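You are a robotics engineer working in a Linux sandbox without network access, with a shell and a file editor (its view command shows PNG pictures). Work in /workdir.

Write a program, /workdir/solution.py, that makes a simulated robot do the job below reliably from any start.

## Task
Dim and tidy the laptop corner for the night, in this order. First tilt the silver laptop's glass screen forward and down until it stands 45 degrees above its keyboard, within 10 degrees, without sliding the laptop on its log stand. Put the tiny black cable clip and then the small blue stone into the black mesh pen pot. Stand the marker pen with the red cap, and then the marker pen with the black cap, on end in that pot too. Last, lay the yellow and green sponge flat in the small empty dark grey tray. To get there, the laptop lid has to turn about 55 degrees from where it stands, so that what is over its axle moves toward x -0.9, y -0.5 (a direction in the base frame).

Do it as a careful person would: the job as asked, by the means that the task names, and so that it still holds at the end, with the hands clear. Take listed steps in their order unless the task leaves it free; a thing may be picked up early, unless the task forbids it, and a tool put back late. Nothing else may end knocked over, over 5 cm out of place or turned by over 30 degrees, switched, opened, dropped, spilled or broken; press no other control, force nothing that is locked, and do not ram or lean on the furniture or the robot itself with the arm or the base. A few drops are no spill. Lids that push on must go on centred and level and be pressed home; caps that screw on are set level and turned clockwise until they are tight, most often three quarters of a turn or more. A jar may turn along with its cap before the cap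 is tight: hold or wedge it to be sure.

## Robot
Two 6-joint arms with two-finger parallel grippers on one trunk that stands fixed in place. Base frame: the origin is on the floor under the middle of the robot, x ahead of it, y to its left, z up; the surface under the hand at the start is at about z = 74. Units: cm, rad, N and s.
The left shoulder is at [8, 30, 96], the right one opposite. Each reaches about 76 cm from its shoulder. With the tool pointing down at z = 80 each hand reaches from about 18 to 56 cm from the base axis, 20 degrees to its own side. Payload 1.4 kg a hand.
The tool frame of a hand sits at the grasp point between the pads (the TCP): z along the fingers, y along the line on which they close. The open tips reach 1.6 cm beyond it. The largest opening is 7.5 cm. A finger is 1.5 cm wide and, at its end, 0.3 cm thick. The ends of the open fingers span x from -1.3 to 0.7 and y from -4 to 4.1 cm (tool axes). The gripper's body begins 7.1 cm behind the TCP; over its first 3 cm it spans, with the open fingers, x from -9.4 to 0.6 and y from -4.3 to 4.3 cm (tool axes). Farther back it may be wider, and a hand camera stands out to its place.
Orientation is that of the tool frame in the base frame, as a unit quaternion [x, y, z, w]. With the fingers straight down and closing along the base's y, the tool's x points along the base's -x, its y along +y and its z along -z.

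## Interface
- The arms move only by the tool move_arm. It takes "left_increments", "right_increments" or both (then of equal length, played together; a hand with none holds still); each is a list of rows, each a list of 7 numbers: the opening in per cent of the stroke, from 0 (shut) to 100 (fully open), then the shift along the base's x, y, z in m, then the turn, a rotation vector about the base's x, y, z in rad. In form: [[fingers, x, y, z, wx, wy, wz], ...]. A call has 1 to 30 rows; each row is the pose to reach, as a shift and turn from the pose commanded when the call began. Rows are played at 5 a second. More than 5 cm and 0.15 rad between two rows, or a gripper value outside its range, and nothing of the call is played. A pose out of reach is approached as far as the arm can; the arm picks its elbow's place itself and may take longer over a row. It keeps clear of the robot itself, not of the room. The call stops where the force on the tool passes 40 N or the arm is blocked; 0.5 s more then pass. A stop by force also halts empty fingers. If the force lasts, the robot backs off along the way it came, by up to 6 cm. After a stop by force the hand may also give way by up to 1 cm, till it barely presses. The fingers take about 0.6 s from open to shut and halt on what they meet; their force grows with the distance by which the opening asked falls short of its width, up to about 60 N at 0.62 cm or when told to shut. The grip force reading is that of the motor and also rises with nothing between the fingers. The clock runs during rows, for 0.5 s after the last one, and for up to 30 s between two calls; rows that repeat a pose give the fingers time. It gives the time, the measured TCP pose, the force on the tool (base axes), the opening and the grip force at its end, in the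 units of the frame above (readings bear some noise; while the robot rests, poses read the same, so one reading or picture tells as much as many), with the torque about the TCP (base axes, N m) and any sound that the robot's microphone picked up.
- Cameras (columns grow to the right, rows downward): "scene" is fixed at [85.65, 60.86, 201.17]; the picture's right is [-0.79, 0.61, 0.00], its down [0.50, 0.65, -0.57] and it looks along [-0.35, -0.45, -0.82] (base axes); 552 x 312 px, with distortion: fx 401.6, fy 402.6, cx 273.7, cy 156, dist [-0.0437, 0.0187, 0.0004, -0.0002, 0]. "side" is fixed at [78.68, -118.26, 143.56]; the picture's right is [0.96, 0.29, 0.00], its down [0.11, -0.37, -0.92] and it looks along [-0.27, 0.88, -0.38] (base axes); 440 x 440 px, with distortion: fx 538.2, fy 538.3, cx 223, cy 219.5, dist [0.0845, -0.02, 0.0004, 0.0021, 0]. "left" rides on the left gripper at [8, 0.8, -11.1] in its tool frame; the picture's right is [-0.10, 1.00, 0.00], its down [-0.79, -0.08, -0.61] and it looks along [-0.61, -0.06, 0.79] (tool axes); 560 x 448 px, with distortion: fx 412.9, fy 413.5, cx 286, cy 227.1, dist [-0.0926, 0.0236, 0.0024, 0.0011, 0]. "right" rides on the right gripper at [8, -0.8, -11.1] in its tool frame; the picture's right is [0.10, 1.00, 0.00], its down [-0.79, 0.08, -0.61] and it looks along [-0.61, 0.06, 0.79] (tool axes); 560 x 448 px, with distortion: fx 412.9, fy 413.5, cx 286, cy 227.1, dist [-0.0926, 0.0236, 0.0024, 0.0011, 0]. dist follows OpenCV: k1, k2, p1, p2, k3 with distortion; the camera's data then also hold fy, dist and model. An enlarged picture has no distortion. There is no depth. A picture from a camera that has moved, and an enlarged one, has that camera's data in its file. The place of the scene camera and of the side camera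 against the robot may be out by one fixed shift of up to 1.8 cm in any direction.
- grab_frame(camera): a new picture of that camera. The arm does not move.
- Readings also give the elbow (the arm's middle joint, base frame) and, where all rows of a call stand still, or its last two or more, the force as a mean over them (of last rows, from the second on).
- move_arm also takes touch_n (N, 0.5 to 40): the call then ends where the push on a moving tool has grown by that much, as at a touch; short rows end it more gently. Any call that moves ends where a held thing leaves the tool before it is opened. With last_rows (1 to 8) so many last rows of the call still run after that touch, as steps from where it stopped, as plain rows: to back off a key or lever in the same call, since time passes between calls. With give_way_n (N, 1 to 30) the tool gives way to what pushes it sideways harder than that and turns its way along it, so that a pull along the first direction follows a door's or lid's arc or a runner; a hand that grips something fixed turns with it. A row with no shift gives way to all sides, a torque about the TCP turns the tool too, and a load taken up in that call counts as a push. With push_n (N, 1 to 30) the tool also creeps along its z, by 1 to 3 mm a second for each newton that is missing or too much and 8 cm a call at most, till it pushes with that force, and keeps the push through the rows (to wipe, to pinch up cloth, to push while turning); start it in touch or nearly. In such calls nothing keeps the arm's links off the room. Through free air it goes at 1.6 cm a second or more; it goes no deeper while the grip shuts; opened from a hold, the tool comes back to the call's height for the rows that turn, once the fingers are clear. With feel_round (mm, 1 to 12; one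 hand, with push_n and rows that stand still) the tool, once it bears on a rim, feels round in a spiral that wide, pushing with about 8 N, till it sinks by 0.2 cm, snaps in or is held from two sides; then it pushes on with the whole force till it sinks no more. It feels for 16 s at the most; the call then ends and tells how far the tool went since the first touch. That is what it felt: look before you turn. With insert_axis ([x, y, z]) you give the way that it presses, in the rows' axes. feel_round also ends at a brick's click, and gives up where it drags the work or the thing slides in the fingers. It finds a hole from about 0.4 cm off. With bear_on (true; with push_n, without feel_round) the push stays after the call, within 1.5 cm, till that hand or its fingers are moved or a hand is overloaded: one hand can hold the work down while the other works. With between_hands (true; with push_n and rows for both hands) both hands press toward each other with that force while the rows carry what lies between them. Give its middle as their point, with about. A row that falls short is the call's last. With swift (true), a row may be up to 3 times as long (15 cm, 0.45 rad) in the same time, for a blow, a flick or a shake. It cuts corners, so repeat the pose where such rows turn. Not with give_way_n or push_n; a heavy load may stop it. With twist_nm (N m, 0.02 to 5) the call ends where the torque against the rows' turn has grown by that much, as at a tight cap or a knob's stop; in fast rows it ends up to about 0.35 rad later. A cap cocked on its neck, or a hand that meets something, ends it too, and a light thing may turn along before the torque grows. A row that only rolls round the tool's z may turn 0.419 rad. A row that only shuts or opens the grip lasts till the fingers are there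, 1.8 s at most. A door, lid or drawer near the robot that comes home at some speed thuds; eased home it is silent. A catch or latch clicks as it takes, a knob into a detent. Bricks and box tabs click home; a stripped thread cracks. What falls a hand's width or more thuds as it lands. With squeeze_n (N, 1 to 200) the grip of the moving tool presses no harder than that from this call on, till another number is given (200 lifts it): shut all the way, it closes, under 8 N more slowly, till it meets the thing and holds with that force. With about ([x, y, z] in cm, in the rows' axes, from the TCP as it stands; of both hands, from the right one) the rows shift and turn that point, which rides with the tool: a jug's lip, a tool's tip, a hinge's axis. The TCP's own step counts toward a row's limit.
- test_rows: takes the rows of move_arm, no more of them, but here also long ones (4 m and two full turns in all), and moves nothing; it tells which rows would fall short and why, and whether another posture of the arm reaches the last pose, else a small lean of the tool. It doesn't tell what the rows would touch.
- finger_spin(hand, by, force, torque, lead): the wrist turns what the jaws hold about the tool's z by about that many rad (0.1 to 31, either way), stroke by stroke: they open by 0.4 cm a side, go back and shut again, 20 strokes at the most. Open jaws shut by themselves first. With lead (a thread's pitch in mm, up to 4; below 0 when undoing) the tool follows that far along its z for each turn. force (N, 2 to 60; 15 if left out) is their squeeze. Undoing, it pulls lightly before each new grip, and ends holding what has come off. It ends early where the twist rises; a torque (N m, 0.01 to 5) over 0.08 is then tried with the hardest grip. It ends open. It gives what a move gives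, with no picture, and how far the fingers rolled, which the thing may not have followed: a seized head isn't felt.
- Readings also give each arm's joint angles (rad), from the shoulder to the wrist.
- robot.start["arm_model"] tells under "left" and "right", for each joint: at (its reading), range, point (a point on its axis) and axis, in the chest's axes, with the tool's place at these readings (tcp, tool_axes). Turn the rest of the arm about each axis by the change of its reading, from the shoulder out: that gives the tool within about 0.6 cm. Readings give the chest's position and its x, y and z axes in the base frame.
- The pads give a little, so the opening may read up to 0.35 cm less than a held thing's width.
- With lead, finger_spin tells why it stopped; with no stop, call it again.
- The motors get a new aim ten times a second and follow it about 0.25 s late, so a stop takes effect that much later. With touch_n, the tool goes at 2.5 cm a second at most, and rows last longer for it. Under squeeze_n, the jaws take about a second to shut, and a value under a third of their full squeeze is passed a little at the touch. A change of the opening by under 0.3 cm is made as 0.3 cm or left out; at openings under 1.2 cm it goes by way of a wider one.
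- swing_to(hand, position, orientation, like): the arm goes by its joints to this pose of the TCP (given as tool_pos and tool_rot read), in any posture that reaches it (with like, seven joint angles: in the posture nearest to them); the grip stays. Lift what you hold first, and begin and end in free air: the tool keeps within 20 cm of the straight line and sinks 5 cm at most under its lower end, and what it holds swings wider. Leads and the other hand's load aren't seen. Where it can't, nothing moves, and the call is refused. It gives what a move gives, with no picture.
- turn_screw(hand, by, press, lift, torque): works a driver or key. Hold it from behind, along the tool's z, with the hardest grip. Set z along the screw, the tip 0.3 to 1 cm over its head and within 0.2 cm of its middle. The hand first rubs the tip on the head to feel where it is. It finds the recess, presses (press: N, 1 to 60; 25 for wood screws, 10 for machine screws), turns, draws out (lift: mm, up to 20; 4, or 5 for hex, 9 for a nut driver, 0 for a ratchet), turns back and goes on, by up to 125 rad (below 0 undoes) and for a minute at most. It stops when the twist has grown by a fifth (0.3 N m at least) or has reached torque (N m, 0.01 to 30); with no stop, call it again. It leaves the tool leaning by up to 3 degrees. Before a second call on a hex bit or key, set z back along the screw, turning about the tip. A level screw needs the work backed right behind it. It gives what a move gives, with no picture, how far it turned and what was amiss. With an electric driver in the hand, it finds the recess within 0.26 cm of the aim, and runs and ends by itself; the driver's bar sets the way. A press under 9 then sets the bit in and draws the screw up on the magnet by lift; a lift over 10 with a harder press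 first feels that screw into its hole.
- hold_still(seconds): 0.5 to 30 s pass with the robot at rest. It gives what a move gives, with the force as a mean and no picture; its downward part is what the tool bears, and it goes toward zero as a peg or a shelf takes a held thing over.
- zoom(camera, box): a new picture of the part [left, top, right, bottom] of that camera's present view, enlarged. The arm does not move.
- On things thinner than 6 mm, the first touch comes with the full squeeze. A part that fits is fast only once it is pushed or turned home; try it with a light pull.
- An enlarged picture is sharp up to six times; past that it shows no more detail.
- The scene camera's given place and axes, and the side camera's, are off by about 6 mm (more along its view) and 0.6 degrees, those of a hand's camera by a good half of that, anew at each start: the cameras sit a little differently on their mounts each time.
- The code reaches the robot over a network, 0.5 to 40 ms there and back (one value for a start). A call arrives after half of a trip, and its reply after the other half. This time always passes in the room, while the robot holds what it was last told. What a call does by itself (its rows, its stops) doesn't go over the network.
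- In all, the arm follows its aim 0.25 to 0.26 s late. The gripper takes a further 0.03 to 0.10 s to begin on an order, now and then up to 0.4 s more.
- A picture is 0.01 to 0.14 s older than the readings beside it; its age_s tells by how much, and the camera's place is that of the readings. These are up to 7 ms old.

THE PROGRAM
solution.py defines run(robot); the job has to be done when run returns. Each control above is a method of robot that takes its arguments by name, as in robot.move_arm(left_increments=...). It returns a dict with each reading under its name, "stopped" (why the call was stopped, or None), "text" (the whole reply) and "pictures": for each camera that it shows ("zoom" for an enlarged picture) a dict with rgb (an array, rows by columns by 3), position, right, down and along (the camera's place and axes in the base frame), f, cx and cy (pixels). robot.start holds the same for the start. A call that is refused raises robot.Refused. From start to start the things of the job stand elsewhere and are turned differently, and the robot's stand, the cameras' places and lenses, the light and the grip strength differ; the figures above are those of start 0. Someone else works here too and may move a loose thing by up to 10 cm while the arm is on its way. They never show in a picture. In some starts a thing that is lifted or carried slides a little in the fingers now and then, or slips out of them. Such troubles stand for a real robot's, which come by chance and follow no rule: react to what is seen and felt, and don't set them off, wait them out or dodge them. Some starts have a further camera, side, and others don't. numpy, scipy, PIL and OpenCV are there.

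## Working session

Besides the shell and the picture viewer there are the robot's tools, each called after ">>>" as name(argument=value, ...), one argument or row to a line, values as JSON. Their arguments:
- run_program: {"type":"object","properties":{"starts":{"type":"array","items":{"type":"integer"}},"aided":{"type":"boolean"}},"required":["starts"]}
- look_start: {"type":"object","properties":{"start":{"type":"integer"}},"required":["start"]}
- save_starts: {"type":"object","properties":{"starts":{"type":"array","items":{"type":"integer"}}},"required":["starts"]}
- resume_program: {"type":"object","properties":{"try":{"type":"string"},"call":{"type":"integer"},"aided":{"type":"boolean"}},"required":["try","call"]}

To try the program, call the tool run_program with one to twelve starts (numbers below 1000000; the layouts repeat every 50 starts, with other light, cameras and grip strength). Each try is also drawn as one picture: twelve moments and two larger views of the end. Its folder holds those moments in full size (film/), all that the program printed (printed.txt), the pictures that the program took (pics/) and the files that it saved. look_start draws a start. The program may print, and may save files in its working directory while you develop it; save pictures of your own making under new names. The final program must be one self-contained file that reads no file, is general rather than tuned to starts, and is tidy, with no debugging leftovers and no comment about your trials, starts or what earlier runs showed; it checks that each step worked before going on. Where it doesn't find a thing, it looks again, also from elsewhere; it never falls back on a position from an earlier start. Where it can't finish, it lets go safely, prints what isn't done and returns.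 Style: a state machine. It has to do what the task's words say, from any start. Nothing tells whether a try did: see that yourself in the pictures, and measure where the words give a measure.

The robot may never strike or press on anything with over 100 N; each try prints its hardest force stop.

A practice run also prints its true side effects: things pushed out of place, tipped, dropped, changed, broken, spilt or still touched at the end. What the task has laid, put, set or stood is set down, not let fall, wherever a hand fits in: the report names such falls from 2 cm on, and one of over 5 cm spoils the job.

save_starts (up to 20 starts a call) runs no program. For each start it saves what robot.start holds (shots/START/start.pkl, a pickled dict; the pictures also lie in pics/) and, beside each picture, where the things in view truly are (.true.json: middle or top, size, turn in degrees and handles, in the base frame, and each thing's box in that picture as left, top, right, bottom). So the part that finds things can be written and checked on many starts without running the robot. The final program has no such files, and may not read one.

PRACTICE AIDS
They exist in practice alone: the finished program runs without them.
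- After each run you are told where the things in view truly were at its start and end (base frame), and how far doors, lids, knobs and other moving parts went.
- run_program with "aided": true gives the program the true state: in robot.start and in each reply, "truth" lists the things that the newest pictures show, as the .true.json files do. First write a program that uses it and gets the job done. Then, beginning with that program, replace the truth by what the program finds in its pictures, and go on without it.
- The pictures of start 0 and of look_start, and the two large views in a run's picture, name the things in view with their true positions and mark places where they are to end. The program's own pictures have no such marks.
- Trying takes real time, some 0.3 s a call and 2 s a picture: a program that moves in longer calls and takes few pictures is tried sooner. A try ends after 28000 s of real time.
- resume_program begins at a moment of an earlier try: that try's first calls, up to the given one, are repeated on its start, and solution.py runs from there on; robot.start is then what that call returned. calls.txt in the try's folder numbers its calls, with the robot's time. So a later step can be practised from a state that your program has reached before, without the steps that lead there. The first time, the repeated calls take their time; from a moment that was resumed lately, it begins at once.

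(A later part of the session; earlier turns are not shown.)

>>> run_program(
  starts=[202,203,206,209,211,214],
  aided=true,
)

```text
start 202: the program ran to its end; ended at 743 s after 239 calls; force stops 0; side effects: none; picture: runs/050_start202/film.png
truly, at the start (base frame, cm): laptop lid middle [59.0, 32.9, 95.8], turned to 100.1 degrees (shut 0.0, open 125.0); cable clip middle [37.0, -15.1, 75.1], turned 9.0 degrees; pen pot middle [53.3, -4.5, 78.9], turned -93.0 degrees; blue stone middle [30.6, 1.4, 75.2], turned 147.0 degrees; marker pen middle [43.9, -23.6, 74.9], turned 147.0 degrees; pen pot top [53.3, -4.5, 74.4], turned -93.0 degrees; marker pen middle [42.8, -5.2, 74.9], turned -113.0 degrees; sponge middle [32.4, -7.5, 75.6]; parts tray top [56.0, -17.0, 74.3], turned -90.0 degrees; laptop control key middle [39.7, 37.0, 84.2], slid to -0.0 (shut 0.0, open 0.2); laptop caps key middle [43.5, 39.2, 84.2], slid to -0.0 (shut 0.0, open 0.2); laptop tab key middle [45.3, 40.2, 84.2], slid to -0.0 (shut 0.0, open 0.2); laptop shift key middle [42.1, 37.1, 84.2], slid to -0.0 (shut 0.0, open 0.2); laptop escape key middle [47.2, 41.3, 84.2], slid to -0.0 (shut 0.0, open 0.2); laptop function key middle [40.8, 35.1, 84.2], slid to -0.0 (shut 0.0, open 0.2); laptop a key middle [44.6, 37.3, 84.2], slid to -0.0 (shut 0.0, open 0.2)
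truly, at the end (base frame, cm): laptop lid middle [50.0, 27.7, 92.2], turned to 41.6 degrees (shut 0.0, open 125.0); cable clip middle [51.3, -5.8, 75.5], turned 120.0 degrees; pen pot middle [53.3, -4.3, 78.9], turned -94.0 degrees; blue stone middle [55.4, -4.6, 75.6], turned 94.0 degrees; marker pen middle [52.9, -2.1, 81.2], turned 98.0 degrees; pen pot top [53.3, -4.3, 74.4], turned -94.0 degrees; marker pen middle [53.4, -6.0, 81.1], turned 32.0 degrees; sponge middle [55.5, -17.2, 76.0]; parts tray top [56.0, -17.0, 74.3], turned -90.0 degrees; laptop control key middle [39.7, 37.0, 84.2], slid to -0.0 (shut 0.0, open 0.2); laptop shift key middle [42.1, 37.1, 84.2], slid to -0.0 (shut 0.0, open 0.2); computer mouse middle [41.5, -48.1, 76.1], turned -92.0 degrees; computer mouse scroll wheel middle [44.2, -47.9, 76.7], turned to -0.0 degrees (shut 0.0, open 360.0); charging pad middle [51.2, -40.0, 74.5], turned -90.0 degrees; laptop middle [47.9, 24.5, 83.5], turned -60.0 degrees; log laptop stand middle [47.1, 24.9, 78.4], turned -60.0 degrees
truly, parts that move: laptop lid turns from 0 (shut) to 125 (open) degrees: 100.1 at the start, 41.6 to 100.1 on the way, 41.6 at the end; laptop control key slides from 0 (shut) to 2 (open) mm: -0 at the start, -0 to -0 on the way, -0 at the end; laptop caps key slides from 0 (shut) to 2 (open) mm: -0 at the start, -0 to -0 on the way, -0 at the end; laptop tab key slides from 0 (shut) to 2 (open) mm: -0 at the start, -0 to -0 on the way, -0 at the end; laptop shift key slides from 0 (shut) to 2 (open) mm: -0 at the start, -0 to -0 on the way, -0 at the end; laptop escape key slides from 0 (shut) to 2 (open) mm: -0 at the start, -0 to -0 on the way, -0 at the end; laptop function key slides from 0 (shut) to 2 (open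) mm: -0 at the start, -0 to -0 on the way, -0 at the end; laptop a key slides from 0 (shut) to 2 (open) mm: -0 at the start, -0 to -0 on the way, -0 at the end
{'OPENBLAS_NUM_THREADS': '1', 'OMP_NUM_THREADS': '1'} 2
Setback in APPROACH: the marker with the red cap is not where it was
cpu 241 calls 240 MB 488

start 203: the program ran to its end; ended at 673 s after 220 calls; force stops 0; side effects: none; picture: runs/050_start203/film.png
truly, at the start (base frame, cm): laptop lid middle [59.0, 22.9, 95.8], turned to 100.1 degrees (shut 0.0, open 125.0); cable clip middle [31.6, -26.6, 75.1], turned -110.0 degrees; pen pot middle [55.1, -14.0, 78.9], turned 82.0 degrees; blue stone middle [28.3, -17.2, 75.2], turned 176.0 degrees; marker pen middle [41.8, -37.0, 74.9], turned 63.0 degrees; pen pot top [55.1, -14.0, 74.4], turned 82.0 degrees; marker pen middle [38.9, -8.4, 74.9], turned -4.0 degrees; sponge middle [37.0, -16.9, 75.6]; parts tray top [56.0, -27.0, 74.3], turned -90.0 degrees; laptop control key middle [39.7, 27.0, 84.2], slid to -0.0 (shut 0.0, open 0.2); laptop shift key middle [42.1, 27.1, 84.2], slid to -0.0 (shut 0.0, open 0.2); laptop caps key middle [43.5, 29.2, 84.2], slid to -0.0 (shut 0.0, open 0.2); laptop function key middle [40.8, 25.1, 84.2], slid to -0.0 (shut 0.0, open 0.2); laptop a key middle [44.6, 27.3, 84.2], slid to -0.0 (shut 0.0, open 0.2); laptop tab key middle [45.3, 30.2, 84.2], slid to -0.0 (shut 0.0, open 0.2); laptop q key middle [46.4, 28.3, 84.2], slid to -0.0 (shut 0.0, open 0.2)
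truly, at the end (base frame, cm): laptop lid middle [50.5, 18.0, 92.8], turned to 45.8 degrees (shut 0.0, open 125.0); cable clip middle [57.9, -14.0, 75.2], turned 124.0 degrees; pen pot middle [55.2, -13.8, 78.9], turned 81.0 degrees; blue stone middle [53.3, -13.9, 75.8], turned -60.0 degrees; marker pen middle [55.3, -12.9, 81.1], turned 173.0 degrees; pen pot top [55.2, -13.8, 74.4], turned 81.0 degrees; marker pen middle [53.2, -28.8, 76.2], turned -14.0 degrees; sponge middle [37.1, -17.0, 75.6]; parts tray top [56.0, -27.0, 74.3], turned -90.0 degrees; laptop shift key middle [42.1, 27.1, 84.2], slid to -0.0 (shut 0.0, open 0.2); computer mouse middle [41.5, -58.1, 76.1], turned -92.0 degrees; computer mouse scroll wheel middle [44.2, -57.9, 76.7], turned to -0.0 degrees (shut 0.0, open 360.0); charging pad middle [51.2, -50.0, 74.5], turned -90.0 degrees; parts tray middle [56.0, -27.0, 74.8], turned -90.0 degrees; laptop space key middle [45.7, 16.6, 84.2], slid to -0.0 (shut 0.0, open 0.2); laptop middle [47.9, 14.5, 83.5], turned -60.0 degrees
truly, parts that move: laptop lid turns from 0 (shut) to 125 (open) degrees: 100.1 at the start, 45.8 to 100.1 on the way, 45.8 at the end; laptop control key slides from 0 (shut) to 2 (open) mm: -0 at the start, -0 to -0 on the way, -0 at the end; laptop shift key slides from 0 (shut) to 2 (open) mm: -0 at the start, -0 to -0 on the way, -0 at the end; laptop caps key slides from 0 (shut) to 2 (open) mm: -0 at the start, -0 to -0 on the way, -0 at the end; laptop function key slides from 0 (shut) to 2 (open) mm: -0 at the start, -0 to -0 on the way, -0 at the end; laptop a key slides from 0 (shut) to 2 (open) mm: -0 at the start, -0 to -0 on the way, -0 at the end; laptop tab key slides from 0 (shut) to 2 (open) mm: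 -0 at the start, -0 to -0 on the way, -0 at the end; laptop q key slides from 0 (shut) to 2 (open) mm: -0 at the start, -0 to -0 on the way, -0 at the end
{'OPENBLAS_NUM_THREADS': '1', 'OMP_NUM_THREADS': '1'} 2
Setback in GRASP: the fingers missed the marker with the red cap
Setback in APPROACH: the marker with the red cap is not where it was
Setback in AIM: stopped in row 11 (right hand): the held thing left the tool; the commanded pose is now the measured one
Setback in SEARCH: not to be found: marker with the black cap
Setback in SEARCH: not to be found: marker with the black cap
[218 t664] finish Not done: stand the marker with the black cap in the pot.
Not done: lay the sponge in the tray.
cpu 235 calls 221 MB 478

start 206: the program ran to its end; ended at 440 s after 152 calls; force stops 0; side effects: none; picture: runs/050_start206/film.png
truly, at the start (base frame, cm): laptop lid middle [59.0, 22.9, 95.8], turned to 100.1 degrees (shut 0.0, open 125.0); cable clip middle [42.5, -15.6, 75.1], turned -179.0 degrees; pen pot middle [55.1, -15.3, 78.9], turned 17.0 degrees; blue stone middle [33.4, -8.0, 75.2], turned 12.0 degrees; marker pen middle [42.6, -31.7, 74.9], turned -98.0 degrees; marker pen middle [46.0, -15.0, 74.9], turned -90.0 degrees; sponge middle [32.6, -27.4, 75.6]; parts tray top [53.8, -32.5, 74.3], turned 133.0 degrees; laptop control key middle [39.7, 27.0, 84.2], slid to -0.0 (shut 0.0, open 0.2); laptop shift key middle [42.1, 27.1, 84.2], slid to -0.0 (shut 0.0, open 0.2); laptop caps key middle [43.5, 29.2, 84.2], slid to -0.0 (shut 0.0, open 0.2); laptop function key middle [40.8, 25.1, 84.2], slid to -0.0 (shut 0.0, open 0.2); laptop a key middle [44.6, 27.3, 84.2], slid to -0.0 (shut 0.0, open 0.2); laptop tab key middle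 [45.3, 30.2, 84.2], slid to -0.0 (shut 0.0, open 0.2); laptop q key middle [46.4, 28.3, 84.2], slid to -0.0 (shut 0.0, open 0.2); laptop z key middle [43.8, 24.3, 84.2], slid to -0.0 (shut 0.0, open 0.2)
truly, at the end (base frame, cm): laptop lid middle [50.2, 17.8, 92.4], turned to 43.2 degrees (shut 0.0, open 125.0); cable clip middle [56.4, -13.3, 75.5], turned 142.0 degrees; pen pot middle [55.0, -15.4, 78.9], turned 17.0 degrees; blue stone middle [54.6, -16.2, 75.8], turned 49.0 degrees; marker pen middle [50.1, -29.7, 76.3], turned -51.0 degrees; pen pot top [55.0, -15.4, 74.4], turned 17.0 degrees; marker pen middle [46.0, -15.0, 74.9], turned -90.0 degrees; sponge middle [32.6, -27.4, 75.6]; parts tray top [53.8, -32.5, 74.3], turned 133.0 degrees; laptop control key middle [39.7, 27.0, 84.2], slid to -0.0 (shut 0.0, open 0.2); laptop caps key middle [43.5, 29.2, 84.2], slid to -0.0 (shut 0.0, open 0.2); laptop shift key middle [42.1, 27.1, 84.2], slid to -0.0 (shut 0.0, open 0.2); laptop tab key middle [45.3, 30.2, 84.2], slid to -0.0 (shut 0.0, open 0.2); laptop escape key middle [47.2, 31.3, 84.2], slid to -0.0 (shut 0.0, open 0.2); laptop a key middle [44.5, 27.3, 84.2], slid to -0.0 (shut 0.0, open 0.2); laptop one key middle [48.3, 29.4, 84.2], slid to -0.0 (shut 0.0, open 0.2)
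truly, parts that move: laptop lid turns from 0 (shut) to 125 (open) degrees: 100.1 at the start, 43.2 to 100.1 on the way, 43.2 at the end; laptop control key slides from 0 (shut) to 2 (open) mm: -0 at the start, -0 to -0 on the way, -0 at the end; laptop shift key slides from 0 (shut) to 2 (open) mm: -0 at the start, -0 to -0 on the way, -0 at the end; laptop caps key slides from 0 (shut) to 2 (open) mm: -0 at the start, -0 to -0 on the way, -0 at the end; laptop function key slides from 0 (shut) to 2 (open) mm: -0 at the start, -0 to -0 on the way, -0 at the end; laptop a key slides from 0 (shut) to 2 (open) mm: -0 at the start, -0 to -0 on the way, -0 at the end; laptop tab key slides from 0 (shut) to 2 (open) mm: -0 at the start, -0 to -0 on the way, -0 at the end; laptop q key slides from 0 (shut) to 2 (open) mm: -0 at the start, -0 to -0 on the way, -0 at the end
{'OPENBLAS_NUM_THREADS': '1', 'OMP_NUM_THREADS': '1'} 2
Setback in AIM: stopped in row 14 (right hand): the held thing left the tool; the commanded pose is now the measured one
Setback in SEARCH: not to be found: marker with the red cap
Setback in SEARCH: not to be found: marker with the red cap
[150 t431] finish Not done: stand the marker with the red cap in the pot.
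Not done: stand the marker with the black cap in the pot.
Not done: lay the sponge in the tray.
cpu 152 calls 153 MB 443

start 209: the program ran to its end; ended at 587 s after 191 calls; force stops 0; side effects: none; picture: runs/050_start209/film.png
truly, at the start (base frame, cm): laptop lid middle [59.0, 27.9, 95.8], turned to 100.1 degrees (shut 0.0, open 125.0); cable clip middle [29.6, -34.2, 75.1], turned 74.0 degrees; pen pot middle [57.0, -7.0, 78.9], turned -90.0 degrees; blue stone middle [31.1, -3.5, 75.2], turned 146.0 degrees; marker pen middle [32.8, -28.1, 74.9], turned 171.0 degrees; pen pot top [57.0, -7.0, 74.4], turned -90.0 degrees; marker pen middle [44.9, -6.3, 74.9], turned 12.0 degrees; sponge middle [39.9, -16.6, 75.6]; parts tray top [54.0, -27.7, 74.3], turned -84.0 degrees; laptop function key middle [40.8, 30.1, 84.2], slid to -0.0 (shut 0.0, open 0.2); laptop control key middle [39.7, 32.0, 84.2], slid to -0.0 (shut 0.0, open 0.2); laptop alt key middle [41.9, 28.2, 84.2], slid to -0.0 (shut 0.0, open 0.2); laptop shift key middle [42.1, 32.1, 84.2], slid to -0.0 (shut 0.0, open 0.2); laptop z key middle [43.8, 29.3, 84.2], slid to -0.0 (shut 0.0, open 0.2); laptop a key middle [44.6, 32.3, 84.2], slid to -0.0 (shut 0.0, open 0.2); laptop caps key middle [43.5, 34.2, 84.2], slid to -0.0 (shut 0.0, open 0.2)
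truly, at the end (base frame, cm): laptop lid middle [50.6, 23.1, 92.9], turned to 46.4 degrees (shut 0.0, open 125.0); cable clip middle [57.6, -8.8, 75.2], turned -165.0 degrees; pen pot middle [56.9, -6.5, 78.9], turned -90.0 degrees; blue stone middle [55.0, -6.9, 75.6], turned 147.0 degrees; marker pen middle [58.0, -6.0, 81.1], turned 21.0 degrees; pen pot top [56.9, -6.5, 74.4], turned -90.0 degrees; marker pen middle [55.0, -5.4, 81.1], turned -154.0 degrees; sponge middle [54.0, -27.9, 76.0]; parts tray top [54.0, -27.7, 74.3], turned -84.0 degrees; laptop shift key middle [42.1, 32.1, 84.2], slid to -0.0 (shut 0.0, open 0.2); computer mouse middle [41.5, -53.1, 76.1], turned -92.0 degrees; computer mouse scroll wheel middle [44.2, -52.9, 76.7], turned to -0.0 degrees (shut 0.0, open 360.0); charging pad middle [51.2, -45.0, 74.5], turned -90.0 degrees; parts tray middle [54.0, -27.7, 74.8], turned -84.0 degrees; laptop space key middle [45.7, 21.6, 84.2], slid to -0.0 (shut 0.0, open 0.2); laptop middle [47.9, 19.5, 83.5], turned -60.0 degrees
truly, parts that move: laptop lid turns from 0 (shut) to 125 (open) degrees: 100.1 at the start, 46.4 to 100.1 on the way, 46.4 at the end; laptop function key slides from 0 (shut) to 2 (open) mm: -0 at the start, -0 to -0 on the way, -0 at the end; laptop control key slides from 0 (shut) to 2 (open) mm: -0 at the start, -0 to -0 on the way, -0 at the end; laptop alt key slides from 0 (shut) to 2 (open) mm: -0 at the start, -0 to -0 on the way, -0 at the end; laptop shift key slides from 0 (shut) to 2 (open) mm: -0 at the start, -0 to -0 on the way, -0 at the end; laptop z key slides from 0 (shut) to 2 (open) mm: -0 at the start, -0 to -0 on the way, -0 at the end; laptop a key slides from 0 (shut) to 2 (open) mm: -0 at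 the start, -0 to -0 on the way, -0 at the end; laptop caps key slides from 0 (shut) to 2 (open) mm: -0 at the start, -0 to -0 on the way, -0 at the end
{'OPENBLAS_NUM_THREADS': '1', 'OMP_NUM_THREADS': '1'} 2
cpu 183 calls 192 MB 436

start 211: the program ran to its end; ended at 661 s after 223 calls; force stops 0; side effects: none; picture: runs/050_start211/film.png
truly, at the start (base frame, cm): laptop lid middle [59.0, 32.9, 95.8], turned to 100.1 degrees (shut 0.0, open 125.0); cable clip middle [28.4, -22.9, 75.1], turned 175.0 degrees; pen pot middle [57.0, -2.0, 78.9], turned -90.0 degrees; blue stone middle [40.3, -3.0, 75.2], turned 85.0 degrees; marker pen middle [39.2, -29.9, 74.9], turned -81.0 degrees; pen pot top [57.0, -2.0, 74.4], turned -90.0 degrees; marker pen middle [46.7, -4.7, 74.9], turned -78.0 degrees; sponge middle [34.0, -13.8, 75.6]; parts tray top [51.8, -19.8, 74.3], turned -93.0 degrees; laptop caps key middle [43.5, 39.2, 84.2], slid to -0.0 (shut 0.0, open 0.2); laptop control key middle [39.7, 37.0, 84.2], slid to -0.0 (shut 0.0, open 0.2); laptop shift key middle [42.1, 37.1, 84.2], slid to -0.0 (shut 0.0, open 0.2); laptop a key middle [44.6, 37.3, 84.2], slid to -0.0 (shut 0.0, open 0.2); laptop function key middle [40.8, 35.1, 84.2], slid to -0.0 (shut 0.0, open 0.2); charging pad middle [51.2, -40.0, 74.5], turned -90.0 degrees; laptop z key middle [43.8, 34.3, 84.2], slid to -0.0 (shut 0.0, open 0.2)
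truly, at the end (base frame, cm): laptop lid middle [50.6, 28.1, 92.9], turned to 46.7 degrees (shut 0.0, open 125.0); cable clip middle [60.1, -1.0, 75.5], turned -82.0 degrees; pen pot middle [57.5, -1.7, 78.9], turned -87.0 degrees; blue stone middle [57.7, -0.8, 75.6], turned -23.0 degrees; marker pen middle [55.9, -3.3, 81.2], turned 60.0 degrees; pen pot top [57.5, -1.7, 74.4], turned -87.0 degrees; marker pen middle [58.6, -3.8, 81.1], turned 8.0 degrees; sponge middle [51.6, -19.9, 76.0]; parts tray top [51.8, -19.8, 74.3], turned -93.0 degrees; laptop control key middle [39.7, 37.0, 84.2], slid to -0.0 (shut 0.0, open 0.2); laptop shift key middle [42.1, 37.1, 84.2], slid to -0.0 (shut 0.0, open 0.2); laptop function key middle [40.8, 35.1, 84.2], slid to -0.0 (shut 0.0, open 0.2); laptop caps key middle [43.5, 39.2, 84.2], slid to -0.0 (shut 0.0, open 0.2); computer mouse middle [41.5, -48.1, 76.1], turned -92.0 degrees; computer mouse scroll wheel middle [44.2, -47.9, 76.7], turned to -0.0 degrees (shut 0.0, open 360.0); laptop space key middle [45.7, 26.6, 84.2], slid to -0.0 (shut 0.0, open 0.2)
truly, parts that move: laptop lid turns from 0 (shut) to 125 (open) degrees: 100.1 at the start, 46.7 to 100.1 on the way, 46.7 at the end; laptop caps key slides from 0 (shut) to 2 (open) mm: -0 at the start, -0 to -0 on the way, -0 at the end; laptop control key slides from 0 (shut) to 2 (open) mm: -0 at the start, -0 to -0 on the way, -0 at the end; laptop shift key slides from 0 (shut) to 2 (open) mm: -0 at the start, -0 to -0 on the way, -0 at the end; laptop a key slides from 0 (shut) to 2 (open) mm: -0 at the start, -0 to -0 on the way, -0 at the end; laptop function key slides from 0 (shut) to 2 (open) mm: -0 at the start, -0 to -0 on the way, -0 at the end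; laptop z key slides from 0 (shut) to 2 (open) mm: -0 at the start, -0 to -0 on the way, -0 at the end; laptop alt key slides from 0 (shut) to 2 (open) mm: -0 at the start, -0 to -0 on the way, -0 at the end
{'OPENBLAS_NUM_THREADS': '1', 'OMP_NUM_THREADS': '1'} 2
cpu 205 calls 224 MB 508

start 214: the program ran to its end; ended at 636 s after 212 calls; force stops 0; side effects: none; picture: runs/050_start214/film.png
truly, at the start (base frame, cm): laptop lid middle [64.0, 27.9, 95.8], turned to 100.1 degrees (shut 0.0, open 125.0); cable clip middle [34.1, -24.1, 75.1], turned -13.0 degrees; pen pot middle [59.2, -13.8, 78.9], turned 71.0 degrees; blue stone middle [40.0, -2.0, 75.2], turned -90.0 degrees; marker pen middle [41.8, -32.7, 74.9], turned -132.0 degrees; pen pot top [59.2, -13.8, 74.4], turned 71.0 degrees; marker pen middle [51.0, -10.0, 74.9], turned -90.0 degrees; sponge middle [42.6, -10.4, 75.6]; parts tray top [58.8, -30.7, 74.3], turned 162.0 degrees; laptop control key middle [44.7, 32.0, 84.2], slid to -0.0 (shut 0.0, open 0.2); laptop function key middle [45.8, 30.1, 84.2], slid to -0.0 (shut 0.0, open 0.2); laptop alt key middle [46.9, 28.2, 84.2], slid to -0.0 (shut 0.0, open 0.2); laptop shift key middle [47.1, 32.1, 84.2], slid to -0.0 (shut 0.0, open 0.2); laptop z key middle [48.8, 29.3, 84.2], slid to -0.0 (shut 0.0, open 0.2); laptop caps key middle [48.5, 34.2, 84.2], slid to -0.0 (shut 0.0, open 0.2); laptop a key middle [49.6, 32.3, 84.2], slid to -0.0 (shut 0.0, open 0.2)
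truly, at the end (base frame, cm): laptop lid middle [55.5, 23.1, 92.9], turned to 46.3 degrees (shut 0.0, open 125.0); cable clip middle [57.6, -11.8, 75.5], turned -148.0 degrees; pen pot middle [59.1, -13.9, 78.9], turned 72.0 degrees; blue stone middle [60.5, -12.9, 75.8], turned 80.0 degrees; marker pen middle [59.1, -13.2, 80.5], turned -111.0 degrees; pen pot top [59.1, -13.9, 74.4], turned 72.0 degrees; marker pen middle [56.7, -14.4, 81.2], turned 164.0 degrees; sponge middle [58.4, -30.9, 76.0]; parts tray top [58.8, -30.7, 74.3], turned 162.0 degrees; laptop shift key middle [47.1, 32.1, 84.2], slid to -0.0 (shut 0.0, open 0.2); computer mouse middle [46.5, -53.1, 76.1], turned -92.0 degrees; computer mouse scroll wheel middle [49.2, -52.9, 76.7], turned to -0.0 degrees (shut 0.0, open 360.0); charging pad middle [56.2, -45.0, 74.5], turned -90.0 degrees; parts tray middle [58.8, -30.7, 74.8], turned 162.0 degrees; laptop space key middle [50.7, 21.6, 84.2], slid to -0.0 (shut 0.0, open 0.2); laptop middle [52.9, 19.5, 83.5], turned -60.0 degrees
truly, parts that move: laptop lid turns from 0 (shut) to 125 (open) degrees: 100.1 at the start, 46.3 to 100.1 on the way, 46.3 at the end; laptop control key slides from 0 (shut) to 2 (open) mm: -0 at the start, -0 to -0 on the way, -0 at the end; laptop function key slides from 0 (shut) to 2 (open) mm: -0 at the start, -0 to -0 on the way, -0 at the end; laptop alt key slides from 0 (shut) to 2 (open) mm: -0 at the start, -0 to -0 on the way, -0 at the end; laptop shift key slides from 0 (shut) to 2 (open) mm: -0 at the start, -0 to -0 on the way, -0 at the end; laptop z key slides from 0 (shut) to 2 (open) mm: -0 at the start, -0 to -0 on the way, -0 at the end; laptop caps key slides from 0 (shut) to 2 (open) mm: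 -0 at the start, -0 to -0 on the way, -0 at the end; laptop a key slides from 0 (shut) to 2 (open) mm: -0 at the start, -0 to -0 on the way, -0 at the end
{'OPENBLAS_NUM_THREADS': '1', 'OMP_NUM_THREADS': '1'} 2
cpu 203 calls 213 MB 478
```

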